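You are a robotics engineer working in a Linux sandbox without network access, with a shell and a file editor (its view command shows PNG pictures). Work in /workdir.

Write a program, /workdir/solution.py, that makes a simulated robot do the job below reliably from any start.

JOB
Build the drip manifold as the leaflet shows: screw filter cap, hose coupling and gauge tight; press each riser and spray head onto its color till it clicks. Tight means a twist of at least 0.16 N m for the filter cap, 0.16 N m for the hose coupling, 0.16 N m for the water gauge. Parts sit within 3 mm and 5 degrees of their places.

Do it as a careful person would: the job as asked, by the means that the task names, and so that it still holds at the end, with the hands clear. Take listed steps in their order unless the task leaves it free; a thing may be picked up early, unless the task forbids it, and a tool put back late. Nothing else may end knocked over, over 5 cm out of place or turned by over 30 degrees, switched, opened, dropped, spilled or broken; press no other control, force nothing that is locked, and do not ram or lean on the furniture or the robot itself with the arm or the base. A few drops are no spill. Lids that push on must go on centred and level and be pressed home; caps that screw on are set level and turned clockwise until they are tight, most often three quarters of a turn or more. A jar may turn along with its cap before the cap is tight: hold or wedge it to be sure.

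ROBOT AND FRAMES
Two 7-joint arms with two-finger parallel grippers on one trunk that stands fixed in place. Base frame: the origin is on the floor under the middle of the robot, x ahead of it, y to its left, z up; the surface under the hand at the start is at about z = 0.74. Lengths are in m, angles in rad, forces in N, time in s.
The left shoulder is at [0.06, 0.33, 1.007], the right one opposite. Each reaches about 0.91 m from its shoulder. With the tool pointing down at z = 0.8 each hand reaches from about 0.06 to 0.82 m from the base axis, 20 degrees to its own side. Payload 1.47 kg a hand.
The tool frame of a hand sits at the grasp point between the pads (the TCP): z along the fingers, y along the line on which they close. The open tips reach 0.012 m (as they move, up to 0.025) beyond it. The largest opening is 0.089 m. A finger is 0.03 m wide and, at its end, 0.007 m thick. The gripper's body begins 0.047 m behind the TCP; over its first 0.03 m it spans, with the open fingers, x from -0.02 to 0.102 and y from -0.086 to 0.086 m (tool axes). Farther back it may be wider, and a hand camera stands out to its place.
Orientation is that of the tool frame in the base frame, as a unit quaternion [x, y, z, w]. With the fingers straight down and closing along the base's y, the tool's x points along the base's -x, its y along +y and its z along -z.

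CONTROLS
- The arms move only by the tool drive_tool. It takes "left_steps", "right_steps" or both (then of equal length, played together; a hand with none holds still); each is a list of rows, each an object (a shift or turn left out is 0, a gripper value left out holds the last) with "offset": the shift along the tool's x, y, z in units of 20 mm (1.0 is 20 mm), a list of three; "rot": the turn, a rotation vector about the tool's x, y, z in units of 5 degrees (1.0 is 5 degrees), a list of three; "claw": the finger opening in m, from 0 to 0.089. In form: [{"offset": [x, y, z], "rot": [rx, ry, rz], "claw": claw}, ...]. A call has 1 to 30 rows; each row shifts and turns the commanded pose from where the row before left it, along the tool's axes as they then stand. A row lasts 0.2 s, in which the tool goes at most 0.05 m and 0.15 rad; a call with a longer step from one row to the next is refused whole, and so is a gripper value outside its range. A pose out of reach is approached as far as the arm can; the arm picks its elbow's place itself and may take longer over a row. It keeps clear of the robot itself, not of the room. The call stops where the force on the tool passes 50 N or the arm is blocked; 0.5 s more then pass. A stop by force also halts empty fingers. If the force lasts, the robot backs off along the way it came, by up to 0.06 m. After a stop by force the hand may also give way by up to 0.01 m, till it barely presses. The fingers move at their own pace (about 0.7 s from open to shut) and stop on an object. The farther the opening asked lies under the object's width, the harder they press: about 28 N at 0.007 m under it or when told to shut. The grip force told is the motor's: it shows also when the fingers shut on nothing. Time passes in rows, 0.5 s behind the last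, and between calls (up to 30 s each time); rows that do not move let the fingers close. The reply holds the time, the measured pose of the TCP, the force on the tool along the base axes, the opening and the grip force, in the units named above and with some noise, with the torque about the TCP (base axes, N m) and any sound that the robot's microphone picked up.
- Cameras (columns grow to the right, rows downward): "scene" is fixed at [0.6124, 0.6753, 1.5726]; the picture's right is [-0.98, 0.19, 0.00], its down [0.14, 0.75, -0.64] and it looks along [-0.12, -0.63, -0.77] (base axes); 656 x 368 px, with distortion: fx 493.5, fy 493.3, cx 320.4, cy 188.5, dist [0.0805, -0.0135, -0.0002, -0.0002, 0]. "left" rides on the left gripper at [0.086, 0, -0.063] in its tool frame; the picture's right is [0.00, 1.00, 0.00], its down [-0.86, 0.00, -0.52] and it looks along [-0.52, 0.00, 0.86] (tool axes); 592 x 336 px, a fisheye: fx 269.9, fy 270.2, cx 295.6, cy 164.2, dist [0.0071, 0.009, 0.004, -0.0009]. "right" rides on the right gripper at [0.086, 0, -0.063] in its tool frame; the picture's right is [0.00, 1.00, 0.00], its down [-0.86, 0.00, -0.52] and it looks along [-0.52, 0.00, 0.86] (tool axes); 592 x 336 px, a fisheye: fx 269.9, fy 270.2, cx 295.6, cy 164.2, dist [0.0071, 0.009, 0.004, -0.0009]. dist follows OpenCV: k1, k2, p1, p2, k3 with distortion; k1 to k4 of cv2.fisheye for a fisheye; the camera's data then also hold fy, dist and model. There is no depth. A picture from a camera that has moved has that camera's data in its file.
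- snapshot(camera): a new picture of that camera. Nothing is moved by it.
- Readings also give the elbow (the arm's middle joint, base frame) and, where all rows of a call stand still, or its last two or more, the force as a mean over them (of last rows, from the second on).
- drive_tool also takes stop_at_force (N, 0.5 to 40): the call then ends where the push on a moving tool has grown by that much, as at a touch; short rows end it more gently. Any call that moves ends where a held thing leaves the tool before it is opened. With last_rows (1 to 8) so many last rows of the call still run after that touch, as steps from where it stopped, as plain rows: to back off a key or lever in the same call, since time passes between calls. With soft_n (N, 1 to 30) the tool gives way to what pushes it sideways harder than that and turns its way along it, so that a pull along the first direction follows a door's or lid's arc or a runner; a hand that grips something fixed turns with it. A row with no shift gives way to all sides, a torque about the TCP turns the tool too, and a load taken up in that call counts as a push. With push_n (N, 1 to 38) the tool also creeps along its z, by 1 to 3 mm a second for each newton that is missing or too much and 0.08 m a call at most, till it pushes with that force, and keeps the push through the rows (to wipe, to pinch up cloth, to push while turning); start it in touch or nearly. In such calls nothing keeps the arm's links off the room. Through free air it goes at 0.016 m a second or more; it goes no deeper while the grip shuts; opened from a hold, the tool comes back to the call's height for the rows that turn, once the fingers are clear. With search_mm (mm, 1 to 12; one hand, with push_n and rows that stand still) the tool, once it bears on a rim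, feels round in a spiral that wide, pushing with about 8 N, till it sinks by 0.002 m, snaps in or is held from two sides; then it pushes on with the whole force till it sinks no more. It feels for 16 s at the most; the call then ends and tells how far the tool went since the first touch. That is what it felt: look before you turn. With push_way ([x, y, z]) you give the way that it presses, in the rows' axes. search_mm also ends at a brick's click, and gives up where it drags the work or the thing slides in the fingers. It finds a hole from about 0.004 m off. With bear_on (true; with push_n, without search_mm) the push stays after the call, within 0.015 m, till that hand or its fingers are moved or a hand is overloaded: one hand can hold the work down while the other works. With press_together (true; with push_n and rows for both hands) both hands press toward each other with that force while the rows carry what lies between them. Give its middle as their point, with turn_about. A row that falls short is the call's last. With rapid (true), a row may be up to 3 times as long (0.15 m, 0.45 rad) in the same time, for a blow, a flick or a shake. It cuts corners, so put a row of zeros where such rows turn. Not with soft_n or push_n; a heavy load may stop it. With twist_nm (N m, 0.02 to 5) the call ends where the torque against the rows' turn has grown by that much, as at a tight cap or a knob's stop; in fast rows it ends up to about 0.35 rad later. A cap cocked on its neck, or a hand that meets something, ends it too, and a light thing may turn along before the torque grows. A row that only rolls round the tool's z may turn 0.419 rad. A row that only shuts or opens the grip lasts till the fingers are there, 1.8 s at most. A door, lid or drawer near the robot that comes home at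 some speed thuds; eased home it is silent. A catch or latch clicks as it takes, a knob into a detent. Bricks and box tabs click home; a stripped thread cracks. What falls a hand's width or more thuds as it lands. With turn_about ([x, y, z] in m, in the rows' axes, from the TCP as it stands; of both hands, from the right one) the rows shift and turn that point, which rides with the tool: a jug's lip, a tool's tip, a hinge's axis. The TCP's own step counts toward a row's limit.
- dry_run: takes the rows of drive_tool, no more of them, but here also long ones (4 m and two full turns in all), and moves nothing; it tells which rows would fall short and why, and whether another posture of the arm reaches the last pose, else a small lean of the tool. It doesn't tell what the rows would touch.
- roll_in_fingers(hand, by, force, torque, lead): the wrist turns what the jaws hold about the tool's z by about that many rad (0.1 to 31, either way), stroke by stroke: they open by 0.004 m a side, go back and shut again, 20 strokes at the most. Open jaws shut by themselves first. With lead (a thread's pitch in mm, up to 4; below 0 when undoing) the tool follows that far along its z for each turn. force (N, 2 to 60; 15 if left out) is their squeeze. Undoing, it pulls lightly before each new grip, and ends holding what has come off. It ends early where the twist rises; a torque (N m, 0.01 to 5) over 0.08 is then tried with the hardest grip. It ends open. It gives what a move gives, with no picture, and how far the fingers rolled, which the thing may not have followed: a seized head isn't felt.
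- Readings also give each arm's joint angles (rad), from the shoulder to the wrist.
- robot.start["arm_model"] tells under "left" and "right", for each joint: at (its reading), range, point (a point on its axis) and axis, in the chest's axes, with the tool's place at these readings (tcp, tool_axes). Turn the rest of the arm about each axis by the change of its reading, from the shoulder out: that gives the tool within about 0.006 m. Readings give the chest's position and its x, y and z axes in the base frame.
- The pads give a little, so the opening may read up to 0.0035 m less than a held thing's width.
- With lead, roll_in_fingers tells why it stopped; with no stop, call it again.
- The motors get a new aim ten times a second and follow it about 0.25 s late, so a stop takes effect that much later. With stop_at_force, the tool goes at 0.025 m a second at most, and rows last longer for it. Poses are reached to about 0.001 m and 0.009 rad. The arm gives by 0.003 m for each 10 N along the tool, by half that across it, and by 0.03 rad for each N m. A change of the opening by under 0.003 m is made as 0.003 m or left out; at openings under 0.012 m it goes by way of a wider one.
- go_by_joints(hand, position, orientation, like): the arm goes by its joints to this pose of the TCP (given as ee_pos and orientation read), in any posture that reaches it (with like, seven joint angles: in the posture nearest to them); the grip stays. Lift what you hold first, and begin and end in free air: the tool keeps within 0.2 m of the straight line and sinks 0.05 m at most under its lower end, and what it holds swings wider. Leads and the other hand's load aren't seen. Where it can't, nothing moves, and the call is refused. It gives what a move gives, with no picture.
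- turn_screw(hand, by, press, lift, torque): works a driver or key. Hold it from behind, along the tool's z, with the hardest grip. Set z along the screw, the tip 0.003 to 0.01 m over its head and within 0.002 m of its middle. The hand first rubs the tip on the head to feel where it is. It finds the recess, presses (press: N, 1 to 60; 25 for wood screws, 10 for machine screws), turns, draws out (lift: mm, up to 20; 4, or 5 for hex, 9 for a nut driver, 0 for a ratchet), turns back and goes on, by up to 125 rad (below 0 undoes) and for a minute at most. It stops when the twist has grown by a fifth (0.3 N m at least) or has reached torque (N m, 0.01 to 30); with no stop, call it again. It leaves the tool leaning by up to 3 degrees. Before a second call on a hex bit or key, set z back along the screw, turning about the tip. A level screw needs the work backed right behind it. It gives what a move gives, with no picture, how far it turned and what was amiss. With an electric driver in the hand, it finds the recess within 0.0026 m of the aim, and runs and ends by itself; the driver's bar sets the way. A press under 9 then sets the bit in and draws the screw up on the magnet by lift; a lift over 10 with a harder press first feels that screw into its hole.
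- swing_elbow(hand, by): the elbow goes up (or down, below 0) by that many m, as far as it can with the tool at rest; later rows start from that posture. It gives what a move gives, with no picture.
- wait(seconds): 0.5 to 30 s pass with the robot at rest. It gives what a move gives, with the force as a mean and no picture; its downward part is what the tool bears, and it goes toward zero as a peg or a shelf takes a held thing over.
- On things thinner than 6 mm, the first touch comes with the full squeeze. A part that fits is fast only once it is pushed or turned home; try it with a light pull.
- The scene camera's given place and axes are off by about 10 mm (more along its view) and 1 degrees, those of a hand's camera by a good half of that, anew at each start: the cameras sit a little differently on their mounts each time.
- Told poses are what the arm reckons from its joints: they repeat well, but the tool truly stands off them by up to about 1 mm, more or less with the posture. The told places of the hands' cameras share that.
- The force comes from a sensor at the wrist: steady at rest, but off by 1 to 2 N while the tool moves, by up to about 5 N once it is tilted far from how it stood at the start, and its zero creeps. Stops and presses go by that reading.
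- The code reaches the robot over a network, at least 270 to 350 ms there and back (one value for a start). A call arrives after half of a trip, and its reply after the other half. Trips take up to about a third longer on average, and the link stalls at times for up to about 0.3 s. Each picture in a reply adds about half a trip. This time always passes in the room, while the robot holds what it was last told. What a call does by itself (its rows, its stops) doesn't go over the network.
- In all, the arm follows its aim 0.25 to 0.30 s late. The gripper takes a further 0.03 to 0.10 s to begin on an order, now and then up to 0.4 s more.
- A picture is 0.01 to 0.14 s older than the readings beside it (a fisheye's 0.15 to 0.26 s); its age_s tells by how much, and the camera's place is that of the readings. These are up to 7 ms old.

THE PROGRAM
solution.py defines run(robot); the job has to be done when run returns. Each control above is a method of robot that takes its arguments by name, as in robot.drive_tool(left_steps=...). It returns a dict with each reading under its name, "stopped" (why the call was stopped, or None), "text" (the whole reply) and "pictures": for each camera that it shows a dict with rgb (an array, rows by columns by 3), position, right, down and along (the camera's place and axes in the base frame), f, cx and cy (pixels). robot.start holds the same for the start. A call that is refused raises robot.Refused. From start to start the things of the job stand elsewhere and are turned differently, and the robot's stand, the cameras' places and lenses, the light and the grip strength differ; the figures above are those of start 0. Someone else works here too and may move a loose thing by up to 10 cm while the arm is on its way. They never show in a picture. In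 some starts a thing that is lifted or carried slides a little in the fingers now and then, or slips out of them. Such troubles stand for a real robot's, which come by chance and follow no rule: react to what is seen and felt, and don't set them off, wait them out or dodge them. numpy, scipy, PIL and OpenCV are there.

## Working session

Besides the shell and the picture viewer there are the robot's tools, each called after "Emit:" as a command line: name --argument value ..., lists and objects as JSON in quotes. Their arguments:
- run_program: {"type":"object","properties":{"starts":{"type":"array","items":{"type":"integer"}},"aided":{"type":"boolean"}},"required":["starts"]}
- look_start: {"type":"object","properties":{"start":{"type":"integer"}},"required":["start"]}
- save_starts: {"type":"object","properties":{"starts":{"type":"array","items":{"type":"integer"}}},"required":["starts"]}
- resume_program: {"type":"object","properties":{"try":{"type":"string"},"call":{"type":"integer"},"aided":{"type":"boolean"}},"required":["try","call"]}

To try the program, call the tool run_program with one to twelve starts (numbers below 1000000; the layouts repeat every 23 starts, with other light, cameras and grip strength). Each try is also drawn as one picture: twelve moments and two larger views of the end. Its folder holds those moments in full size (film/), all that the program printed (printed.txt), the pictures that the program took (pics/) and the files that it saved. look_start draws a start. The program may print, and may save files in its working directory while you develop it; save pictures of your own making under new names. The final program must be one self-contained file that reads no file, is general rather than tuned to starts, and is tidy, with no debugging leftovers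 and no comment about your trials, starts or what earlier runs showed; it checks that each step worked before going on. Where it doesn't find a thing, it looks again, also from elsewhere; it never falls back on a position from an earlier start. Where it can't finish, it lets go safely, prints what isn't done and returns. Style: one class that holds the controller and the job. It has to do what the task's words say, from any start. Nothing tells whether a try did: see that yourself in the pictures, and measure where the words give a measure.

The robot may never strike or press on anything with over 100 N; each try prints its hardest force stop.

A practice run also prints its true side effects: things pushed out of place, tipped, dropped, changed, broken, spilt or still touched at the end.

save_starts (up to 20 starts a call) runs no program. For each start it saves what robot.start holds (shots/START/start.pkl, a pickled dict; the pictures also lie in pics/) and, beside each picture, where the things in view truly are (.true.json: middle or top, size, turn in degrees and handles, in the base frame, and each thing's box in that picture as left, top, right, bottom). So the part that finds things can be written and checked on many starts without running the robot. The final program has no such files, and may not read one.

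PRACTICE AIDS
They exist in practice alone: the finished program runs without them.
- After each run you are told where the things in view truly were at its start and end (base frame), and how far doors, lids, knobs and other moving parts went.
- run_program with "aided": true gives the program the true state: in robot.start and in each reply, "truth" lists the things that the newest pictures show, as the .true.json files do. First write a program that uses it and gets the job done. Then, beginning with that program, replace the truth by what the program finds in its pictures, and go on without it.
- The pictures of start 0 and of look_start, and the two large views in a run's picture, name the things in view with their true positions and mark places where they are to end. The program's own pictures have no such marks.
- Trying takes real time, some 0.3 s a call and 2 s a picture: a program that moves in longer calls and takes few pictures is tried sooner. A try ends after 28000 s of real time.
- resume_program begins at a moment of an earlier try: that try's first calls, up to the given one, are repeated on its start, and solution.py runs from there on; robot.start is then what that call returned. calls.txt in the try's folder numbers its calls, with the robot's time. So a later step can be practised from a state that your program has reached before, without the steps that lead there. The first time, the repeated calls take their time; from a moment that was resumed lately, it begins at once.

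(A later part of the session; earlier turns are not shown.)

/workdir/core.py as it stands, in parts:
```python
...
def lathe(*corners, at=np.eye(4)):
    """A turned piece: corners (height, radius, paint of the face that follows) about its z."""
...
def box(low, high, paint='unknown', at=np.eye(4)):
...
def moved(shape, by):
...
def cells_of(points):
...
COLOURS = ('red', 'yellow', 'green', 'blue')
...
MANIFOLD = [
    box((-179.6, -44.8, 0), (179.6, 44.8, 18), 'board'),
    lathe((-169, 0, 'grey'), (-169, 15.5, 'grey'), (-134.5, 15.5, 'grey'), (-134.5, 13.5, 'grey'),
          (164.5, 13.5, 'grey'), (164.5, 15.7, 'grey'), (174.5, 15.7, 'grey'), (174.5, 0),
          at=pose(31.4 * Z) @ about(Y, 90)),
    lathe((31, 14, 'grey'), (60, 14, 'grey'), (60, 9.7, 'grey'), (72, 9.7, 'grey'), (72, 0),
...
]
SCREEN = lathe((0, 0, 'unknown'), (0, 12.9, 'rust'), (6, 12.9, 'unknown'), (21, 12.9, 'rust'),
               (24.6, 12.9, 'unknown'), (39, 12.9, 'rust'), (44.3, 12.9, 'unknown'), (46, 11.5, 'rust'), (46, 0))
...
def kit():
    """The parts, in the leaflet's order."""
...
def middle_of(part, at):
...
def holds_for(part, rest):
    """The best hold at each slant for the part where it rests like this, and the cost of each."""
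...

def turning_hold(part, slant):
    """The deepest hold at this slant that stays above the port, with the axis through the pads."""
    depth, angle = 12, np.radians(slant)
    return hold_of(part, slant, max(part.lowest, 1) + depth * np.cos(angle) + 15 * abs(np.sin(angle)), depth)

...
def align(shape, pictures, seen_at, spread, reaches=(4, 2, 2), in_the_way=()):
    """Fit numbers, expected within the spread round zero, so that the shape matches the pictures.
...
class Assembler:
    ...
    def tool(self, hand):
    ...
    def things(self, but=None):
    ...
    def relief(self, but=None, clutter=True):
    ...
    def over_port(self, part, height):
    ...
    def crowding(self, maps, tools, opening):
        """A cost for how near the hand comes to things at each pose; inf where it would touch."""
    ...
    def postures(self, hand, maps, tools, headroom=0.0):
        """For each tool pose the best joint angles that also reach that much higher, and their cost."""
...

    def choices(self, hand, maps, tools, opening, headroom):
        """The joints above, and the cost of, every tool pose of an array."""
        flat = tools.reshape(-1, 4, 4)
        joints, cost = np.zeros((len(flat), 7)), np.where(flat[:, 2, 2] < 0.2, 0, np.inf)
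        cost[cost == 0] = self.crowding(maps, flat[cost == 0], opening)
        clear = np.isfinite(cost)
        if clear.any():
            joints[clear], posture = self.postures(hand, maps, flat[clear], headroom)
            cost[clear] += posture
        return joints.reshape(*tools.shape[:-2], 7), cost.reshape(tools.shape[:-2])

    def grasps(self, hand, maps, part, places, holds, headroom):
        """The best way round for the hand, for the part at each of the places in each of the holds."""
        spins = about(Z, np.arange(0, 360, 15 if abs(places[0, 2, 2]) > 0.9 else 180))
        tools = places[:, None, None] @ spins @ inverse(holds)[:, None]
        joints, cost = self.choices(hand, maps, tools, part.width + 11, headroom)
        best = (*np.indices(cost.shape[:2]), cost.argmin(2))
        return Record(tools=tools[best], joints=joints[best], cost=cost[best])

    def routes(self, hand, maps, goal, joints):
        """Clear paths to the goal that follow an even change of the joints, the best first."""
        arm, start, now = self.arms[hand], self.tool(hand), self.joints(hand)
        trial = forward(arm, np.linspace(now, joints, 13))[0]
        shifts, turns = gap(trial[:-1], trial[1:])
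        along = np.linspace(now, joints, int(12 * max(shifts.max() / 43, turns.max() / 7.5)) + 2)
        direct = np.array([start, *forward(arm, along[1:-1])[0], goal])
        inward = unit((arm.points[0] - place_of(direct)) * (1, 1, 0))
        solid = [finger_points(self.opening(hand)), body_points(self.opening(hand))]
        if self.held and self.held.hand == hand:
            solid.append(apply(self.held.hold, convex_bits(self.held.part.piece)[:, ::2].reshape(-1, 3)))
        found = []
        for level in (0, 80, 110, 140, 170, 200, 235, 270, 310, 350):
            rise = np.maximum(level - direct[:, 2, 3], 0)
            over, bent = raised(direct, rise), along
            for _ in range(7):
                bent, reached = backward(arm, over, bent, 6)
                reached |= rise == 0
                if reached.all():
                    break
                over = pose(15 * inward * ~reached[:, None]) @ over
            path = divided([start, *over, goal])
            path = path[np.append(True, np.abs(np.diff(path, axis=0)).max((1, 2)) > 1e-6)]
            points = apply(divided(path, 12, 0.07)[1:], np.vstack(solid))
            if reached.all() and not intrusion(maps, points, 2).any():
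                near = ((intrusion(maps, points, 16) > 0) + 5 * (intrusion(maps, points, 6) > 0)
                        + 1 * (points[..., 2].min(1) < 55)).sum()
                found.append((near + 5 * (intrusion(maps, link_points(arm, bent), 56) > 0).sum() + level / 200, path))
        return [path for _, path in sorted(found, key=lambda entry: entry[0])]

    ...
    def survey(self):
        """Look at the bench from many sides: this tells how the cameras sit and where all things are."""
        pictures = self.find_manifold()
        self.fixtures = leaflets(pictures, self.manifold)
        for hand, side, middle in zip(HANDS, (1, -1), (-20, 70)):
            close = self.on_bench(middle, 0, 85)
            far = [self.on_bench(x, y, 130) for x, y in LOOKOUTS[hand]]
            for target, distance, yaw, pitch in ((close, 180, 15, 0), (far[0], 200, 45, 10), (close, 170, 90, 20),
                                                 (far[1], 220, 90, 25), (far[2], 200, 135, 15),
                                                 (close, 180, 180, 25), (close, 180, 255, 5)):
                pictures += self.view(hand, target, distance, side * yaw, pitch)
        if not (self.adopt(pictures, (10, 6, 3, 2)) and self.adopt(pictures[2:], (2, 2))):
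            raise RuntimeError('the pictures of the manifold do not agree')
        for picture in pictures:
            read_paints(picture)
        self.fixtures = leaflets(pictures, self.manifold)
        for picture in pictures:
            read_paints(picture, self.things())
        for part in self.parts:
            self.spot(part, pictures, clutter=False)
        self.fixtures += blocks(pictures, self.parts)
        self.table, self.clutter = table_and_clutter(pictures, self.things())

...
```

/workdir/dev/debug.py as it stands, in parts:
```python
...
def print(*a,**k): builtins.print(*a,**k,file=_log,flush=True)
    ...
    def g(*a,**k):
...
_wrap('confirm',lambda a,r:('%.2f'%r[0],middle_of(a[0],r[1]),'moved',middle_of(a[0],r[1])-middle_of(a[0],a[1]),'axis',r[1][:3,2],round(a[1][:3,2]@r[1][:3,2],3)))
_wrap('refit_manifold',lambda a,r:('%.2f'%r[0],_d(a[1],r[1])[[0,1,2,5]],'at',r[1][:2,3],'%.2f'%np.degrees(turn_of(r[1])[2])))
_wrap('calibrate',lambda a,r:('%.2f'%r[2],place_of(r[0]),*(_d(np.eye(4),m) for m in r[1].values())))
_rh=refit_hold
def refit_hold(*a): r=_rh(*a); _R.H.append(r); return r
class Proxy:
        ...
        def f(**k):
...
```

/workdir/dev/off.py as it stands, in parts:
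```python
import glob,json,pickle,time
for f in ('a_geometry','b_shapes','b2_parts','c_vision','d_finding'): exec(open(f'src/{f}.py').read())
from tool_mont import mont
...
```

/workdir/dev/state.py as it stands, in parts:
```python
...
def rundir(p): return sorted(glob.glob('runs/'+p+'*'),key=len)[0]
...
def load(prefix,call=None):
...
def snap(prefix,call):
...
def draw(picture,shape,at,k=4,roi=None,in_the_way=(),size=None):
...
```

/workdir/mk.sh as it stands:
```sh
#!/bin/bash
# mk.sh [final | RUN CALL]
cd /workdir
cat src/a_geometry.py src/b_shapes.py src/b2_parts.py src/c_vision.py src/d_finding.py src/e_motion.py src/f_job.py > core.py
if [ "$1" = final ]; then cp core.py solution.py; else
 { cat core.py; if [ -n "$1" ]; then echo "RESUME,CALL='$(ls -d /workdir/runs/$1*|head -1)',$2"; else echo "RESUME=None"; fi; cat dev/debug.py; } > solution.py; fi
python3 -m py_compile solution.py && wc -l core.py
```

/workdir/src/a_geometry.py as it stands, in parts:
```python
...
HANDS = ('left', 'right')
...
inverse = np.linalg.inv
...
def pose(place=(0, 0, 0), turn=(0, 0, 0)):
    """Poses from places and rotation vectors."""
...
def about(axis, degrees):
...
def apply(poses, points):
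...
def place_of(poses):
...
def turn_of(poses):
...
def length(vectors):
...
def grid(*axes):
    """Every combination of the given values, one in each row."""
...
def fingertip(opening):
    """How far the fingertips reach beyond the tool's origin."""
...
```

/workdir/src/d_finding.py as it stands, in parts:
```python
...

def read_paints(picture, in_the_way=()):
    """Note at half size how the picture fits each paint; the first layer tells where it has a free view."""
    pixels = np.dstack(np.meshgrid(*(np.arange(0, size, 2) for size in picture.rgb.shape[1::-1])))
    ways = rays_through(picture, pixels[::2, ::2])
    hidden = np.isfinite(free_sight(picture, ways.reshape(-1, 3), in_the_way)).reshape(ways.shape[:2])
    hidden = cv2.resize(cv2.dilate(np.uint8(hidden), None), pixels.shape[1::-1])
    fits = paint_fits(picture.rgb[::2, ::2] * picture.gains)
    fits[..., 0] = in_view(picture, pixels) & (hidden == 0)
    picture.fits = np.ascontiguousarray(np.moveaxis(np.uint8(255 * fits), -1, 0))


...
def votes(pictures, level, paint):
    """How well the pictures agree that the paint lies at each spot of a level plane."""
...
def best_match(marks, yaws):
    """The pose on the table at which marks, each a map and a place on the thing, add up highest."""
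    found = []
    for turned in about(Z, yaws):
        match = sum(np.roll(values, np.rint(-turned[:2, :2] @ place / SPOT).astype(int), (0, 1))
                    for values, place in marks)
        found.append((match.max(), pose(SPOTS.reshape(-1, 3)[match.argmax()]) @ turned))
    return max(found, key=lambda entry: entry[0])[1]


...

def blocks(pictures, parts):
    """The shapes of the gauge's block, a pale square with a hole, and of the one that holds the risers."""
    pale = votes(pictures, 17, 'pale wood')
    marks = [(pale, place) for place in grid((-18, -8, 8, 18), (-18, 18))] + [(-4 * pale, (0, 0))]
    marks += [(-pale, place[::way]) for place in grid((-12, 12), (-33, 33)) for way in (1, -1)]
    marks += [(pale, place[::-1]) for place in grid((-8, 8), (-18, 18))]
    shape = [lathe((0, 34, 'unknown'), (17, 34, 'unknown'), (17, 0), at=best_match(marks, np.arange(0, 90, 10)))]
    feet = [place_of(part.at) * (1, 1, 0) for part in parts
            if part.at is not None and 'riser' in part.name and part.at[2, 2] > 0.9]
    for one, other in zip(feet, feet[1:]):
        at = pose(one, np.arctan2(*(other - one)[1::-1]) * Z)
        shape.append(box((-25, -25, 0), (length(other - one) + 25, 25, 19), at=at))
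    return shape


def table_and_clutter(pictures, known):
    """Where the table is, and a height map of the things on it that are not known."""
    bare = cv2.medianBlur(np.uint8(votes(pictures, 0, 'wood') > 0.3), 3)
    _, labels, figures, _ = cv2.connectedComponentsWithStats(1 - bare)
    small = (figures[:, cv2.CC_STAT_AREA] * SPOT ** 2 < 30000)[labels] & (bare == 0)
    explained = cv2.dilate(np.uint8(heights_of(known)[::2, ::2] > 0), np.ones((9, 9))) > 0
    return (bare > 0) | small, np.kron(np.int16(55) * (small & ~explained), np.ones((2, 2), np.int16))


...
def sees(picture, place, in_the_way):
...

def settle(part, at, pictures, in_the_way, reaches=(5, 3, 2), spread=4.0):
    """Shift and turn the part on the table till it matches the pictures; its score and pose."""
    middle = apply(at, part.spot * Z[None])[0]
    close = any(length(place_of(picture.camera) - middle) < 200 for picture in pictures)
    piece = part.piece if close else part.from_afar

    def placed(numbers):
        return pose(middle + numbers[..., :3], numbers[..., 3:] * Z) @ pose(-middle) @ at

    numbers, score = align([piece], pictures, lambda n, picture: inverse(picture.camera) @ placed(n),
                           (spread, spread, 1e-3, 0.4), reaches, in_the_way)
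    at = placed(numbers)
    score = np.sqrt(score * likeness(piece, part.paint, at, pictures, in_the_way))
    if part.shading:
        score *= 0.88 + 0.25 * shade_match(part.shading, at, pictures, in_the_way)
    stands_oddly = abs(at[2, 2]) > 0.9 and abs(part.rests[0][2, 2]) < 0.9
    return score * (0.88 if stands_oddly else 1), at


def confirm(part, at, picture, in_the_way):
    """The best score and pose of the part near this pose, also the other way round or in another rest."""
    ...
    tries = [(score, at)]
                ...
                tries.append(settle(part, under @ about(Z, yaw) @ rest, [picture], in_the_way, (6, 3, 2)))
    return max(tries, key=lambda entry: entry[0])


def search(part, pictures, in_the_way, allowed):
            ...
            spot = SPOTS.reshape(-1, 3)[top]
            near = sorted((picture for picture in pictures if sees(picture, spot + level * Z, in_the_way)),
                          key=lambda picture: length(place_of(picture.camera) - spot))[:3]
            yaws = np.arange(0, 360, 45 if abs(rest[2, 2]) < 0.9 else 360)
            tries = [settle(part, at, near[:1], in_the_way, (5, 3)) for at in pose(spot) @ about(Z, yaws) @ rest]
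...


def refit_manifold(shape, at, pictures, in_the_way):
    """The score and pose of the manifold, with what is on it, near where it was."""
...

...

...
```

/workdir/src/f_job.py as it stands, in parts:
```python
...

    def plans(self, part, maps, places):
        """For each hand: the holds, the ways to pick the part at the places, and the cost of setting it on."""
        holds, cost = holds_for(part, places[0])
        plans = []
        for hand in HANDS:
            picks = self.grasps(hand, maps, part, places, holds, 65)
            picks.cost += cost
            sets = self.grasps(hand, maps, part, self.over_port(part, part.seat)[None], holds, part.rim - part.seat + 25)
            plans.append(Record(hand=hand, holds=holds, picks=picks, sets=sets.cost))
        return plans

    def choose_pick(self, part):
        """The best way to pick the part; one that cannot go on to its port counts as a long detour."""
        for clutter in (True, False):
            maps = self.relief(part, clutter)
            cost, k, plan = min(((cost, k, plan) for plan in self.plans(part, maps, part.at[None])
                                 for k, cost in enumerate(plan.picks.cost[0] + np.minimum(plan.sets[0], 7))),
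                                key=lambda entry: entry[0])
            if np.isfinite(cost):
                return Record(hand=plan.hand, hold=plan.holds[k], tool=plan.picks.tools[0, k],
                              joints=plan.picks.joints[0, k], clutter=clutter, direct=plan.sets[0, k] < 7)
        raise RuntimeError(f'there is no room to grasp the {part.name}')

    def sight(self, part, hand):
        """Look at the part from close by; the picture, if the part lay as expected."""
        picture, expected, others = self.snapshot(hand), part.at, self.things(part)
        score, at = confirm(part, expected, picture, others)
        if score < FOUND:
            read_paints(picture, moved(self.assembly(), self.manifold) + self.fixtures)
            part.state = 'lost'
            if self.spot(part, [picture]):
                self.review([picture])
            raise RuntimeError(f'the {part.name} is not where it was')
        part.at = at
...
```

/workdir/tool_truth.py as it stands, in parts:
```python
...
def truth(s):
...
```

View /workdir/v/a.png

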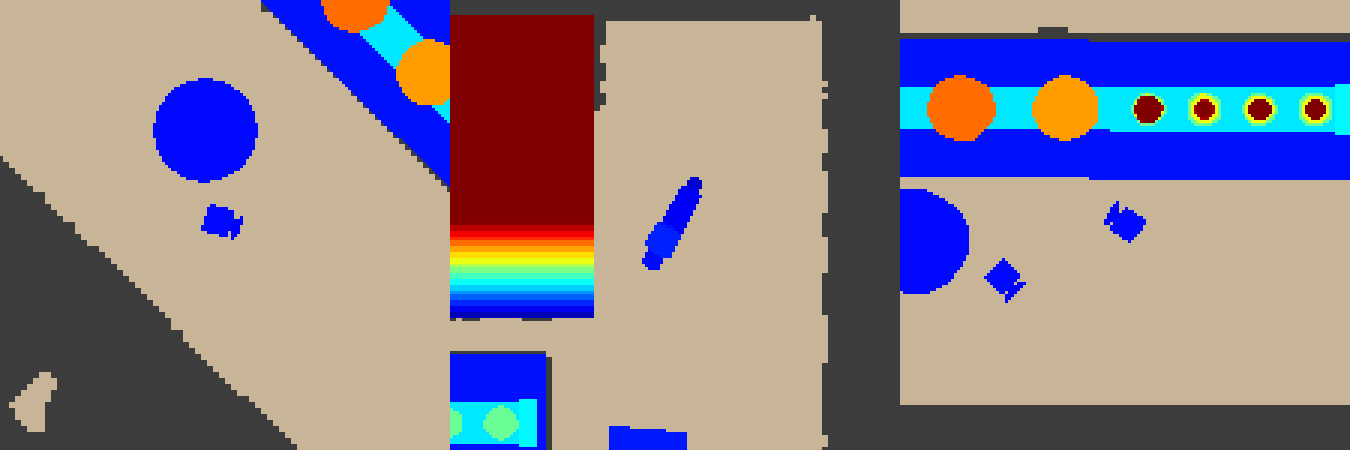

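```bash
cd /workdir && cat tool_truth.py; cat > dev/t1.py <<'EOF'
exec(open('dev/state.py').read())
T=truth(1)
T=T if isinstance(T,dict) else {t['name']:t for t in T}
for k,t in T.items(): print({a:b for a,b in t.items() if a not in('box',)})
EOF
./py dev/t1.py | cut -c1-220; ./lg 021_start2 48 60 | head -20
```

```text
import json, glob, numpy as np
def truth(s):
    T={}
    for f in sorted(glob.glob(f'shots/{s}/pics/*.true.json')):
        for t in json.load(open(f))['things']: T[t['name']]=t
    return T
{'name': 'drip manifold', 'centre': [0.682, -0.085, 0.78], 'size': [0.36, 0.09, 0.08], 'yaw': -90.0, 'tilt': 0, 'foot_top_z': [0.74, 0.82]}
{'name': 'filter screen', 'centre': [0.571, 0.181, 0.763], 'size': [0.026, 0.026, 0.046], 'yaw': 80.0, 'tilt': 0, 'foot_top_z': [0.74, 0.786]}
{'name': 'filter cap', 'centre': [0.807, 0.222, 0.754], 'size': [0.044, 0.044, 0.028], 'yaw': 157.0, 'tilt': 0, 'foot_top_z': [0.74, 0.768]}
{'name': 'hose coupling', 'centre': [0.555, -0.079, 0.753], 'size': [0.03, 0.03, 0.04], 'yaw': 108.0, 'tilt': 104, 'foot_top_z': [0.734, 0.773]}
{'name': 'water gauge', 'centre': [0.502, 0.085, 0.759], 'size': [0.042, 0.042, 0.038], 'yaw': -152.0, 'tilt': 0, 'foot_top_z': [0.74, 0.778]}
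{'name': 'red riser', 'centre': [0.816, -0.35, 0.748], 'size': [0.018, 0.018, 0.066], 'yaw': -97.0, 'tilt': 95, 'foot_top_z': [0.735, 0.761]}
{'name': 'red spray head', 'centre': [0.603, -0.128, 0.748], 'size': [0.017, 0.017, 0.021], 'yaw': 94.0, 'tilt': 90, 'foot_top_z': [0.74, 0.757]}
{'name': 'yellow riser', 'centre': [0.653, -0.332, 0.787], 'size': [0.018, 0.018, 0.081], 'yaw': -93.0, 'tilt': 0, 'foot_top_z': [0.747, 0.828]}
{'name': 'yellow spray head', 'centre': [0.666, 0.185, 0.748], 'size': [0.017, 0.017, 0.021], 'yaw': 120.0, 'tilt': 90, 'foot_top_z': [0.74, 0.757]}
{'name': 'green riser', 'centre': [0.491, -0.324, 0.795], 'size': [0.018, 0.018, 0.096], 'yaw': -93.0, 'tilt': 0, 'foot_top_z': [0.747, 0.843]}
{'name': 'green spray head', 'centre': [0.605, -0.204, 0.748], 'size': [0.017, 0.017, 0.021], 'yaw': 5.0, 'tilt': 90, 'foot_top_z': [0.74, 0.757]}
{'name': 'blue riser', 'centre': [0.599, -0.329, 0.802], 'size': [0.018, 0.018, 0.111], 'yaw': -93.0, 'tilt': 0, 'foot_top_z': [0.747, 0.858]}
{'name': 'blue spray head', 'centre': [0.626, 0.214, 0.748], 'size': [0.017, 0.017, 0.021], 'yaw': -108.0, 'tilt': 90, 'foot_top_z': [0.74, 0.757]}
{'name': 'riser block', 'centre': [0.572, -0.328, 0.749], 'size': [0.048, 0.21, 0.019], 'yaw': -93.0, 'tilt': 0, 'foot_top_z': [0.74, 0.759]}
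{'name': 'gauge block', 'centre': [0.555, 0.02, 0.748], 'size': [0.05, 0.05, 0.017], 'yaw': -90.0, 'tilt': 0, 'foot_top_z': [0.74, 0.757]}
48 r 24 t 77.7 [289. -478.5 330.2] F [0.2 0.2 0.] w 88.7 q [0.23 -0.86 -0.5 2.33 -0.38 1.6 -1.69] 
50 l 14 t 81.8 [600.7 496.5 126.6] F [-0.4 0.1 0.3] w 88.7 q [0.33 0.54 -0.74 1.76 0.42 1.01 -1.85] 
51 l 1 t 83.2 [600.9 496.4 127.] F [-0.1 0.3 0.3] w 36.9
52 TRUE man [570. 119.] -95.0 TRUE part [601. 495. 23.] -84.0 0
 confirm 0.62 [601.12 495.32 23.] moved [-0. -1.01 0.] axis [0. 0. 1.] 1.0
53 l 6 {'saf': 5} t 86.4 [600.5 495.8 87.1] F [-0.2 0.3 0.3] w 36.9
54 TRUE man [570. 119.] -95.0 TRUE part [507. 489. 23.] -83.0 0
 confirm 0.02 [600.8 496.35 23.] moved [-0.33 1.03 0.] axis [0. 0. 1.] 1.0
 search filter screen 0.73 (array([506.51, 489.42, 23.]), array([0., 0., 1.]))
Setback: the filter screen is not where it was.
== filter screen loose call 54 t 86.4 cpu 11
 pick left slant 0 direct True clutter True z [-0. -0. -1.] [-0.17 0.15 -0.18 2.17 0.04 0.83 -2.22]
56 l 6 t 89.6 [506.4 488.9 127.6] F [0. 0.3 0.3] w 36.9
57 l 1 t 90.7 [506.7 489. 127.3] F [-0.1 0.2 0.6] w 36.9
58 TRUE man [570. 119.] -95.0 TRUE part [507. 489. 23.] -83.0 0
 confirm 0.62 [506.87 489.08 23.] moved [0.36 -0.33 0.] axis [0. 0. 1.] 1.0
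59 l 6 {'saf': 5} t 93.8 [506.7 489.7 86.3] F [-0.4 0.6 0.4] w 36.9
60 TRUE man [570. 119.] -95.0 TRUE part [507. 489. 23.] -83.0 0
 confirm 0.75 [506.76 489.34 23.] moved [-0.11 0.26 0.] axis [0. 0. 1.] 1.0
```

```bash
cd /workdir && cat > dev/t1.py <<'EOF'
exec(open('dev/state.py').read())
for s in range(23):
    T=truth(s); g=T.get('water gauge'); b=T.get('gauge block'); m=T['drip manifold']; r=T.get('riser block')
    print(s,len(T),g and g['centre'],g and g['tilt'],b and b['centre'],b and round((b['yaw']-m['yaw'])%90),b and b['size'], r and r['size'],[n for n,t in T.items() if n not in [p.name for p in kit()]+['drip manifold','gauge block','riser block']])
EOF
./py dev/t1.py | cut -c1-220; grep -A3 "search water" runs/021_start1/log.txt | head -3
```

```text
0 16 [0.503, 0.082, 0.759] 0 [0.654, 0.152, 0.748] 0 [0.05, 0.05, 0.017] [0.048, 0.21, 0.019] ['manifold leaflet']
1 15 [0.502, 0.085, 0.759] 0 [0.555, 0.02, 0.748] 0 [0.05, 0.05, 0.017] [0.048, 0.21, 0.019] []
2 15 [0.478, 0.381, 0.759] 0 [0.455, 0.22, 0.748] 5 [0.05, 0.05, 0.017] [0.048, 0.21, 0.019] []
3 16 [0.41, 0.149, 0.759] 0 [0.505, 0.07, 0.748] 0 [0.05, 0.05, 0.017] [0.048, 0.21, 0.019] ['thumb nut']
4 15 [0.552, -0.095, 0.759] 0 [0.555, 0.02, 0.748] 89 [0.05, 0.05, 0.017] [0.048, 0.21, 0.019] []
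5 16 [0.673, 0.366, 0.759] 0 [0.505, 0.22, 0.748] 1 [0.05, 0.05, 0.017] [0.048, 0.21, 0.019] ['manifold leaflet']
6 15 [0.525, 0.065, 0.759] 0 [0.49, 0.052, 0.748] 28 [0.05, 0.05, 0.017] [0.048, 0.21, 0.019] []
7 15 [0.496, 0.262, 0.759] 0 [0.505, 0.02, 0.748] 0 [0.05, 0.05, 0.017] [0.048, 0.21, 0.019] []
8 16 [0.448, -0.119, 0.759] 0 [0.505, 0.12, 0.748] 88 [0.05, 0.05, 0.017] [0.048, 0.21, 0.019] ['thumb nut']
9 15 [0.592, 0.199, 0.759] 0 [0.605, 0.12, 0.748] 2 [0.05, 0.05, 0.017] [0.048, 0.21, 0.019] []
10 16 [0.651, 0.306, 0.759] 0 [0.505, 0.22, 0.748] 89 [0.05, 0.05, 0.017] [0.048, 0.21, 0.019] ['manifold leaflet']
11 16 [0.454, -0.045, 0.759] 0 [0.654, 0.152, 0.748] 0 [0.05, 0.05, 0.017] [0.048, 0.21, 0.019] ['manifold leaflet']
12 16 [0.414, 0.058, 0.759] 0 [0.505, 0.17, 0.748] 0 [0.05, 0.05, 0.017] [0.048, 0.21, 0.019] ['thumb nut']
13 16 [0.637, 0.386, 0.759] 0 [0.505, 0.12, 0.748] 0 [0.05, 0.05, 0.017] [0.048, 0.21, 0.019] ['manifold leaflet']
14 16 [0.448, 0.291, 0.759] 0 [0.505, 0.07, 0.748] 0 [0.05, 0.05, 0.017] [0.048, 0.21, 0.019] ['thumb nut']
15 16 [0.414, 0.47, 0.759] 0 [0.455, 0.22, 0.748] 5 [0.05, 0.05, 0.017] [0.048, 0.21, 0.019] ['thumb nut']
16 15 [0.587, 0.276, 0.759] 0 [0.592, 0.238, 0.748] 73 [0.05, 0.05, 0.017] [0.048, 0.21, 0.019] []
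17 16 [0.526, 0.273, 0.759] 0 [0.505, 0.17, 0.748] 2 [0.05, 0.05, 0.017] [0.048, 0.21, 0.019] ['thumb nut']
18 16 [0.538, 0.247, 0.759] 0 [0.555, 0.17, 0.748] 0 [0.05, 0.05, 0.017] [0.048, 0.21, 0.019] ['thumb nut']
19 15 [0.51, 0.278, 0.759] 0 [0.555, 0.02, 0.748] 2 [0.05, 0.05, 0.017] [0.048, 0.21, 0.019] []
20 16 [0.466, 0.305, 0.759] 0 [0.505, 0.07, 0.748] 1 [0.05, 0.05, 0.017] [0.048, 0.21, 0.019] ['thumb nut']
21 16 [0.449, 0.407, 0.759] 0 [0.455, 0.22, 0.748] 1 [0.05, 0.05, 0.017] [0.048, 0.21, 0.019] ['manifold leaflet']
22 16 [0.683, 0.422, 0.759] 0 [0.505, 0.22, 0.748] 4 [0.05, 0.05, 0.017] [0.048, 0.21, 0.019] ['manifold leaflet']
      search water gauge 0.86 (array([503.42,  85.37,  18.95]), array([0., 0., 1.]))
      search red riser 0.77 (array([ 816.25, -350.  ,    8.73]), array([ 0.87, -0.48, -0.1 ]))
      search yellow riser 0.67 (array([ 653.09, -332.06,   47.5 ]), array([0., 0., 1.]))
```

```bash
cd /workdir && cat >> dev/state.py <<'EOF'
def survey_pics(prefix):
    run=rundir(prefix); first=min(int(f.split('_')[-1][:-4]) for f in glob.glob(run+'/state_*.pkl')); A=load(prefix,first)
    P=[snap(prefix,c) for c in sorted(int(f.split('_')[-1][:-4]) for f in glob.glob(run+'/snap_*.pkl')) if c<=first]
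    for p in P: p.camera=p.told@A.mounts[p.hand]
    return A,P
def tpose(t): return pose((*(1000*np.array(t['centre'][:2])),0))@about(Z,t['yaw'])
EOF
cat > dev/t1.py <<'EOF'
exec(open('dev/state.py').read())
import importlib
BLOCK=[box((-25,-25,0),(25,25,17),'pale wood')]
def runs():
    for r in ('021_start0','021_start1','021_start2','021_start3','019_start13'):
        A,P=survey_pics(r); yield r,P,A.things()[:len(MANIFOLD)],truth(int(r.split('start')[1])%23)
    ns={}; exec(open('dev/off.py').read(),ns)
    for r in ns['RUNS']:
        try: P,T,base=ns['cal'](r)
        except Exception as e: print(r,e); continue
        yield r,P,moved(MANIFOLD,base),T
ims=[]
for r,P,others,T in runs():
    for p in P: read_paints(p,others)
    b=blocks(P,[])[0].pose; t=tpose(T['gauge block'])
    def err(b): return (place_of(b)-place_of(t))[:2].round(1), round((np.degrees(turn_of(b@inverse(t))[2])+45)%90-45,1)
    near=sorted((p for p in P if sees(p,place_of(b)+17*Z,others)),key=lambda p:length(place_of(p.camera)-place_of(b)))[:4]
    n,sc=align(BLOCK,near,lambda n,p:inverse(p.camera)@b@pose(n[...,:3],n[...,3:]*Z),(4,4,1e-3,.2),(6,3,2),others)
    b2=b@pose(n[:3],n[3]*Z); print(r,err(b),err(b2),round(sc,2)); ims.append(draw(near[0],BLOCK,b2,size=150))
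cv2.imwrite('v/a.png',np.hstack([cv2.resize(i,(110,110)) for i in ims]))
EOF
./py dev/t1.py
```

```text
021_start0 (array([-2., -4.]), np.float64(-5.0)) (array([-0.9, -0.4]), np.float64(0.4)) 0.42
021_start1 (array([1., 0.]), np.float64(0.0)) (array([1.2, 0.9]), np.float64(-1.0)) 0.43
021_start2 (array([-3.,  0.]), np.float64(0.0)) (array([0.5, 0.4]), np.float64(0.2)) 0.56
021_start3 (array([3., 2.]), np.float64(-10.0)) (array([0.7, 1.7]), np.float64(-0.5)) 0.35Traceback (most recent call last):
  File "/workdir/dev/t1.py", line 15, in <module>
    b=blocks(P,[])[0].pose; t=tpose(T['gauge block'])
      ~~~~~~^^^^^^
  File "<string>", line 770, in blocks
  File "<string>", line 716, in best_match
  File "<string>", line 716, in <genexpr>
    axis = normalize_axis_tuple(axis, a.ndim, allow_duplicate=True)
    axis = tuple(normalize_axis_index(ax, ndim, argname) for ax in axis)
    axis = tuple(normalize_axis_index(ax, ndim, argname) for ax in axis)
                 ~~~~~~~~~~~~~~~~~~~~^^^^^^^^^^^^^^^^^^^
numpy.exceptions.AxisError: axis 0 is out of bounds for array of dimension 0
```

```bash
cd /workdir && sed -i "s/,'019_start13')/,)/" dev/t1.py && sed -i 's/return (place_of(b)-place_of(t))\[:2\].round(1), round((np.degrees(turn_of(b@inverse(t))\[2\])+45)%90-45,1)/return np.r_[(place_of(b)-place_of(t))[:2],(np.degrees(turn_of(b@inverse(t))[2])+45)%90-45].round(1)/' dev/t1.py && ./py dev/t1.py
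```

```text
021_start0 [-2. -4. -5.] [-0.9 -0.4  0.4] 0.42
021_start1 [1. 0. 0.] [ 1.2  0.9 -1. ] 0.43
021_start2 [-3.  0.  0.] [0.5 0.4 0.2] 0.56
021_start3 [  3.   2. -10.] [ 0.7  1.7 -0.5] 0.35
runs/014_start100 [3. 0. 0.] [ 0.9 -0.5  0.1] 0.41
runs/014_start103 [  2.   0. -45.] [  5.9  -0.6 -42.3] 0.16
runs/015_start115 [ 2. -4.  5.] [-0.5 -2.2  0.9] 0.41
runs/015_start120 [3. 0. 0.] [-0.7  0.9  0.1] 0.53
runs/015_start125 [3. 0. 0.] [0.6 0.2 0. ] 0.32
runs/015_start128 [ 3.  0. 10.] [0.3 0.2 0.2] 0.37
runs/015_start131 [ 0. -2. 13.] [-0.3  0.1  0.4] 0.35
runs/015_start137 [  3.  -4. -10.] [-0.  -0.7 -0.5] 0.4
```

View /workdir/v/a.png

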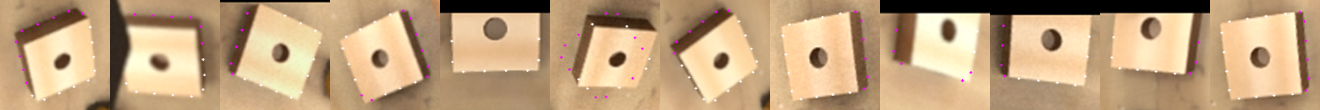

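```bash
cd /workdir && cat > /tmp/e.py <<'EOF'
import re
def sub(f,a,b,n=1):
    s=open('/workdir/src/'+f+'.py').read(); assert s.count(a)>=1,(f,a); assert n!=1 or s.count(a)==1,(f,a,s.count(a)); open('/workdir/src/'+f+'.py','w').write(s.replace(a,b))
def between(f,a,b,new):
    s=open('/workdir/src/'+f+'.py').read(); i=s.index(a); j=s.index(b,i+1) if b else len(s); open('/workdir/src/'+f+'.py','w').write(s[:i]+new+s[j:])
EOF
cp /tmp/e.py dev/edit.py; cat > /tmp/p.py <<'EOF'
exec(open('/workdir/dev/edit.py').read())
between('d_finding','def blocks(','def table_and_clutter','''def refit(shape, at, pictures, in_the_way, turn=0.03):
    """The score and pose of a shape that stands on the table near this pose."""
    def placed(numbers):
        return at @ pose(numbers[..., :3], numbers[..., 3:] * Z)

    numbers, score = align(shape, pictures, lambda n, picture: inverse(picture.camera) @ placed(n),
                           (4, 4, 0.03, turn), (8, 4, 2, 2), in_the_way)
    return score, placed(numbers)


def blocks(pictures, parts, in_the_way):
    """The shapes of the gauge's block, a pale square with a hole, and of the one that holds the risers."""
    pale = votes(pictures, 17, 'pale wood')
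    marks = [(pale, place[::way]) for place in grid((-18, -8, 8, 18), (-18, 18)) for way in (1, -1)]
    marks += [(-pale, place[::way]) for place in grid((-12, 12), (-33, 33)) for way in (1, -1)]
    square = best_match(marks + [(-4 * pale, (0, 0))], np.arange(0, 90, 10))
    guesses = [(GAUGE_BLOCK, square @ about(Z, (0, 30, 60)), 0.2)]
    feet = [place_of(part.at) * (1, 1, 0) for part in parts
            if part.at is not None and 'riser' in part.name and part.at[2, 2] > 0.9]
    if len(feet) > 1:
        one, other = max(((one, other) for one in feet for other in feet), key=lambda ends: length(ends[1] - ends[0]))
        row = pose((one + other) / 2, np.arctan2(*(other - one)[1::-1]) * Z)
        guesses.append((RISER_BLOCK, row @ pose(grid((-27, 0, 27), (0,), (0,))), 0.02))
    shape = []
    for block, places, turn in guesses:
        near = nearest_views(pictures, place_of(places[1]) + 20 * Z, in_the_way)
        shape += moved([block], best_of(refit([block], at, near, in_the_way, turn) for at in places)[1])
    return shape


''')
between('d_finding','def refit_manifold','def refit_hold','')
sub('d_finding','''def settle(part''','''def nearest_views(pictures, place, in_the_way):
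    """The three pictures that show the place from closest by."""
    showing = [picture for picture in pictures if sees(picture, place, in_the_way)]
    return sorted(showing, key=lambda picture: length(place_of(picture.camera) - place))[:3]


def settle(part''')
sub('d_finding','''            near = sorted((picture for picture in pictures if sees(picture, spot + level * Z, in_the_way)),
                          key=lambda picture: length(place_of(picture.camera) - spot))[:3]
''','''            near = nearest_views(pictures, spot + level * Z, in_the_way)
''')
sub('d_finding','return max(found, key=lambda entry: entry[0])[1]','return best_of(found)[1]')
sub('d_finding','return max(found, key=lambda entry: entry[0])\n','return best_of(found)\n')
sub('d_finding','return max(tries, key=lambda entry: entry[0])\n','return best_of(tries)\n')
sub('d_finding','def read_paints(','''def best_of(scored):
    return max(scored, key=lambda entry: entry[0])


def read_paints(''')
sub('b2_parts','SCREEN = lathe((0, 0, \'unknown\'), (0, 12.9, \'rust\')','''GAUGE_BLOCK = box((-25, -25, 0), (25, 25, 17), 'pale wood')
RISER_BLOCK = box((-105, -24, 0), (105, 24, 19), 'pale wood')
SCREEN = lathe((0, 0, 'unknown'), (0, 12.9, 'rust')''')
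sub('e_motion','refit_manifold(','refit(',2)
sub('e_motion','blocks(pictures, self.parts)','blocks(pictures, self.parts, self.things())')
EOF
python3 /tmp/p.py && sed -i "s/_wrap('refit_manifold'/_wrap('refit'/" dev/debug.py && ./mk.sh && cat > dev/t1.py <<'EOF'
exec(open('dev/state.py').read())
def runs():
    for r in ('021_start0','021_start1','021_start2','021_start3'):
        A,P=survey_pics(r); yield r,P,A.things()[:len(MANIFOLD)],truth(int(r.split('start')[1])%23)
    ns={}; exec(open('dev/off.py').read(),ns)
    for r in ns['RUNS']:
        P,T,base=ns['cal'](r); yield r,P,moved(MANIFOLD,base),T
_r=refit
def refit(*a):
    r=_r(*a); SC.append(r[0]); return r
for r,P,others,T in runs():
    SC=[]
    for p in P: read_paints(p,others)
    parts=[Record(name=c+' riser',at=tpose(T[c+' riser'])) for c in COLOURS[1:]]
    B=blocks(P,parts,others)
    def err(b,t): t=tpose(t); return np.r_[(place_of(b)-place_of(t))[:2],(np.degrees(turn_of(b@inverse(t))[2])+45)%90-45].round(1)
    print(r,err(B[0].pose,T['gauge block']),err(B[1].pose,T['riser block']),np.array(SC))
EOF
./py dev/t1.py
```

```text
1526 core.py
021_start0 [-1.1 -0.5  0.4] [ 0.  -0.  -0.1] [0.32 0.29 0.13 0.44 0.54 0.42]
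021_start1 [ 1.4  0.7 -0.7] [ 0.1  0.1 -0. ] [0.42 0.39 0.4  0.38 0.45 0.36]
021_start2 [ 0.3  0.6 -0. ] [0.8 0.1 0.6] [0.46 0.46 0.44 0.16 0.19 0.14]
021_start3 [ 0.8  1.7 -0.4] [-1.3  0.7 -0.3] [0.39 0.38 0.12 0.48 0.55 0.49]
runs/014_start100 [ 0.9 -0.4  0.1] [ 29.7 -20.2   0.6] [0.55 0.55 0.52 0.34 0.33 0.3 ]
runs/014_start103 [-0.3  0.1  0. ] [-1.6  1.3 -0.2] [0.1  0.38 0.39 0.12 0.19 0.14]
runs/015_start115 [-0.5 -3.2  0.8] [ 1.9  0.1 -0.1] [0.39 0.18 0.38 0.43 0.53 0.42]
runs/015_start120 [-0.7  0.9 -0.1] [-0.2  0.9  0. ] [0.58 0.58 0.58 0.32 0.45 0.4 ]
runs/015_start125 [ 0.6  0.2 -0.3] [ 0.  -0.1  0.1] [0.43 0.42 0.16 0.12 0.16 0.11]
runs/015_start128 [0.3 0.2 0.3] [-0.3  0.1  0.5] [0.41 0.1  0.41 0.34 0.53 0.39]
runs/015_start131 [-0.1  0.2 -0.3] [ 0.7 -0.5 -0.4] [0.36 0.14 0.37 0.44 0.51 0.45]
runs/015_start137 [-0.  -0.7 -0.2] [-0.  -0.3 -0.4] [0.38 0.37 0.18 0.43 0.49 0.44]
```

```bash
cd /workdir && cat > /tmp/p.py <<'EOF'
exec(open('/workdir/dev/edit.py').read())
between('d_finding','    guesses = [(GAUGE_BLOCK','def table_and_clutter','''    near = nearest_views(pictures, place_of(square) + 20 * Z, in_the_way)
    shape = moved([GAUGE_BLOCK], best_of(refit([GAUGE_BLOCK], square @ about(Z, yaw), near, in_the_way, 0.2)
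                                         for yaw in (0, 30, 60))[1])
    feet = [place_of(part.at) * (1, 1, 0) for part in parts
            if part.at is not None and 'riser' in part.name and part.at[2, 2] > 0.9]
    if len(feet) > 1:
        _, one, other = best_of((length(other - one), one, other) for one in feet for other in feet)
        row = pose((one + other) / 2, np.arctan2(*(other - one)[1::-1]) * Z)
        places = row @ pose(grid((-27, 0, 27), (0,), (0,)))
        across, along = cells_of(apply(places, grid(np.arange(-95, 96, 10), (-14, 14), (0,))))
        covered = (pale - votes(pictures, 0, 'wood'))[across // 2, along // 2].sum(1)
        shape += moved([RISER_BLOCK], places[covered.argmax()])
    return shape


''')
EOF
python3 /tmp/p.py && ./mk.sh && ./py dev/t1.py
```

```text
1527 core.py
021_start0 [-1.1 -0.5  0.4] [-17.  21.  -0.] [0.32 0.29 0.13]
021_start1 [ 1.4  0.7 -0.7] [0.  0.  0.2] [0.42 0.39 0.4 ]
021_start2 [ 0.3  0.6 -0. ] [27.  -0.3  0.3] [0.46 0.46 0.44]
021_start3 [ 0.8  1.7 -0.4] [ 0.   0.  -0.1] [0.39 0.38 0.12]
runs/014_start100 [ 0.9 -0.4  0.1] [26.8 -4.   0.5] [0.55 0.55 0.52]
runs/014_start103 [-0.3  0.1  0. ] [ 0.   0.5 -0.2] [0.1  0.38 0.39]
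runs/015_start115 [-0.5 -3.2  0.8] [-17.  21.  -0.] [0.39 0.18 0.38]
runs/015_start120 [-0.7  0.9 -0.1] [ 0.  0. -0.] [0.58 0.58 0.58]
runs/015_start125 [ 0.6  0.2 -0.3] [ 0.  0. -0.] [0.43 0.42 0.16]
runs/015_start128 [0.3 0.2 0.3] [0.5 0.5 0.3] [0.41 0.1  0.41]
runs/015_start131 [-0.1  0.2 -0.3] [ 0.   0.5 -0.4] [0.36 0.14 0.37]
runs/015_start137 [-0.  -0.7 -0.2] [ 0.   0.  -0.2] [0.38 0.37 0.18]
```

```bash
cd /workdir && cat > dev/t2.py <<'EOF'
exec(open('dev/state.py').read())
for s in range(23):
    T=truth(s); b=tpose(T['riser block']); print(s,[tuple(apply(inverse(b),1000*np.array([T[c+' riser']['centre']]))[0,:2].round().astype(int).tolist()) for c in COLOURS[1:]],end='; ')
EOF
./py dev/t2.py
```

```text
0 [(0, 81), (0, -81), (0, 27)]; 1 [(0, 81), (0, -81), (0, 27)]; 2 [(0, 81), (0, -81), (0, 27)]; 3 [(0, 81), (0, -81), (0, 27)]; 4 [(1, 81), (0, -81), (0, 27)]; 5 [(0, 81), (0, -81), (0, 27)]; 6 [(-1, 81), (1, -81), (0, 27)]; 7 [(1, 80), (-1, -81), (1, 27)]; 8 [(0, 81), (0, -81), (0, 27)]; 9 [(0, 81), (-1, -80), (0, 27)]; 10 [(0, 81), (0, -81), (0, 27)]; 11 [(0, 81), (-1, -82), (0, 26)]; 12 [(0, 81), (0, -81), (0, 27)]; 13 [(-1, 81), (0, -80), (-1, 27)]; 14 [(1, 81), (-1, -80), (1, 27)]; 15 [(0, 81), (0, -81), (1, 27)]; 16 [(0, 81), (-1, -81), (0, 27)]; 17 [(-1, 81), (0, -80), (0, 27)]; 18 [(-1, 81), (0, -81), (-1, 27)]; 19 [(0, 81), (1, -81), (0, 27)]; 20 [(0, 81), (0, -81), (0, 27)]; 21 [(0, 81), (0, -81), (0, 27)]; 22 [(0, 81), (0, -81), (0, 27)]; 
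```

```bash
cd /workdir && cat > /tmp/p.py <<'EOF'
exec(open('/workdir/dev/edit.py').read())
between('d_finding','        _, one, other = best_of(','def table_and_clutter','''        apart, one, other = best_of((length(other - one), one, other) for one in feet for other in feet)
        row = pose(one, np.arctan2(*(other - one)[1::-1]) * Z)
        shape.append(box((-24, -24, 0), (apart + 24, 24, 19), at=row))
    return shape


''')
sub('b2_parts',"RISER_BLOCK = box((-105, -24, 0), (105, 24, 19), 'pale wood')\n",'')
sub('b2_parts','def turning_hold(','''def makeshift_holds(part):
    """Widths, holds and costs of pinches that will do for moving a part: across it, or from end to end."""
    kinds = [(part.width, np.linspace(*part.span, 5)[1:-1], np.arange(-165, 181, 15))]
    if abs(part.at[2, 2]) < 0.2:
        kinds.append((part.top, [part.top / 2], (0, 180)))
    if 'riser' in part.name:
        kinds.append((2 * part.radius, [part.spot], np.arange(-165, 181, 15)))
    for width, alongs, slants in kinds:
        shift, depth, along, slant = grid((-10, -5, 0, 5, 10), (3, 5, 7, 11), alongs, slants).T
        turn = about(Z, slant) @ about(X, 90) if width == part.top else about(Y, slant)
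        inside = pose(shift[:, None] * X + (fingertip(width) - depth)[:, None] * Z)
        yield width, inside @ turn @ pose(-along[:, None] * Z), np.abs(shift) / 8 + 6 / depth


def turning_hold(''')
between('e_motion','    def choices(','    def routes(','''    def choices(self, hand, maps, tools, opening, headroom):
        """The joints above, and the cost of, every tool pose of an array."""
        flat = tools.reshape(-1, 4, 4)
        tips = apply(flat, grid((-15, 15), (-opening / 2 - 7, opening / 2 + 7), (fingertip(opening),)))
        joints, cost = np.zeros((len(flat), 7)), np.full(len(flat), np.inf)
        upright = np.flatnonzero((flat[:, 2, 2] < 0.2) & (tips[..., 2].min(1) > 0.5))
        for batch in np.array_split(upright, len(upright) // 500 + 1):
            cost[batch] = self.crowding(maps, flat[batch], opening)
            clear = batch[np.isfinite(cost[batch])]
            if len(clear):
                joints[clear], posture = self.postures(hand, maps, flat[clear], headroom)
                cost[clear] += posture
        return joints.reshape(*tools.shape[:-2], 7), cost.reshape(tools.shape[:-2])

    def grasps(self, hand, maps, places, holds, opening, headroom, step=15):
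        """The best way round for the hand, for a part at each of the places in each of the holds."""
        tools = places[:, None, None] @ about(Z, np.arange(0, 360, step)) @ inverse(holds)[:, None]
        joints, cost = self.choices(hand, maps, tools, opening, headroom)
        best = (*np.indices(cost.shape[:2]), cost.argmin(2))
        return Record(tools=tools[best], joints=joints[best], cost=cost[best])

''')
between('f_job','    def plans(','    def sight(','''    def plans(self, part, maps, places):
        """For each hand: the holds, the ways to pick the part at the places, and the cost of setting it on."""
        holds, cost = holds_for(part, places[0])
        opening, seat = part.width + 11, self.over_port(part, part.seat)[None]
        for hand in HANDS:
            picks = self.grasps(hand, maps, places, holds, opening, 65, 15 if abs(places[0, 2, 2]) > 0.9 else 180)
            sets = self.grasps(hand, maps, seat, holds, opening, part.rim - part.seat + 25)
            yield Record(hand=hand, holds=holds, picks=picks, cost=picks.cost + cost, onward=sets.cost,
                         width=part.width, opening=opening)

    def makeshifts(self, part, maps):
        """Like plans, but for a part in a tight spot, with less to spare; they lead only to a better place."""
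        maps = {**maps, 2: maps[0], 6: maps[2]}
        for width, holds, cost in makeshift_holds(part):
            for hand in HANDS:
                picks = self.grasps(hand, maps, part.at[None], holds, width + 7, 65, 10)
                yield Record(hand=hand, holds=holds, picks=picks, cost=picks.cost + cost,
                             onward=np.full(picks.cost.shape, np.inf), width=width, opening=width + 7)

    def choose_pick(self, part):
        """The best way to pick the part; one that cannot go on to its port counts as a long detour."""
        for clutter in (True, False):
            maps = self.relief(part, clutter)
            for plans in (self.plans(part, maps, part.at[None]), self.makeshifts(part, maps)):
                merit, k, plan = best_of((-cost, k, plan) for plan in plans
                                         for k, cost in enumerate((plan.cost + np.minimum(plan.onward, 7))[0]))
                if np.isfinite(merit):
                    return Record(part=part, hand=plan.hand, width=plan.width, opening=plan.opening, clutter=clutter,
                                  hold=plan.holds[k], tool=plan.picks.tools[0, k], joints=plan.picks.joints[0, k],
                                  direct=plan.onward[0, k] < 7)
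        raise RuntimeError(f'there is no room to grasp the {part.name}')

''')
EOF
python3 /tmp/p.py && ./mk.sh && cat > dev/t1.py <<'EOF'
exec(open('dev/state.py').read())
for r,n in (('021_start0','yellow spray head'),('021_start1','red riser'),('021_start3','yellow spray head')):
    A=load(r); p=A.P[n]; t=time.process_time()
    w=A.choose_pick(p); print(r,w.hand,w.width,w.direct,w.clutter,'z',w.tool[:3,2],'y',w.tool[:3,1],middle_of(p,w.hold),time.process_time()-t)
EOF
./py dev/t1.py
```

```text
1548 core.py
021_start0 left 20.8 False True z [-0. -0. -1.] y [-0.35 -0.94  0.  ] [ 0.    0.   18.27] 0.28706783
021_start1 right 12.5 False True z [ 0.22  0.07 -0.97] y [-0.5  -0.85 -0.17] [-13.62   0.    21.09] 0.21748155999999996
021_start3 left 16.6 False True z [ 0.14 -0.1  -0.98] y [-0.8   0.57 -0.17] [-3.9  0.  22.3] 0.21252230000000005
```

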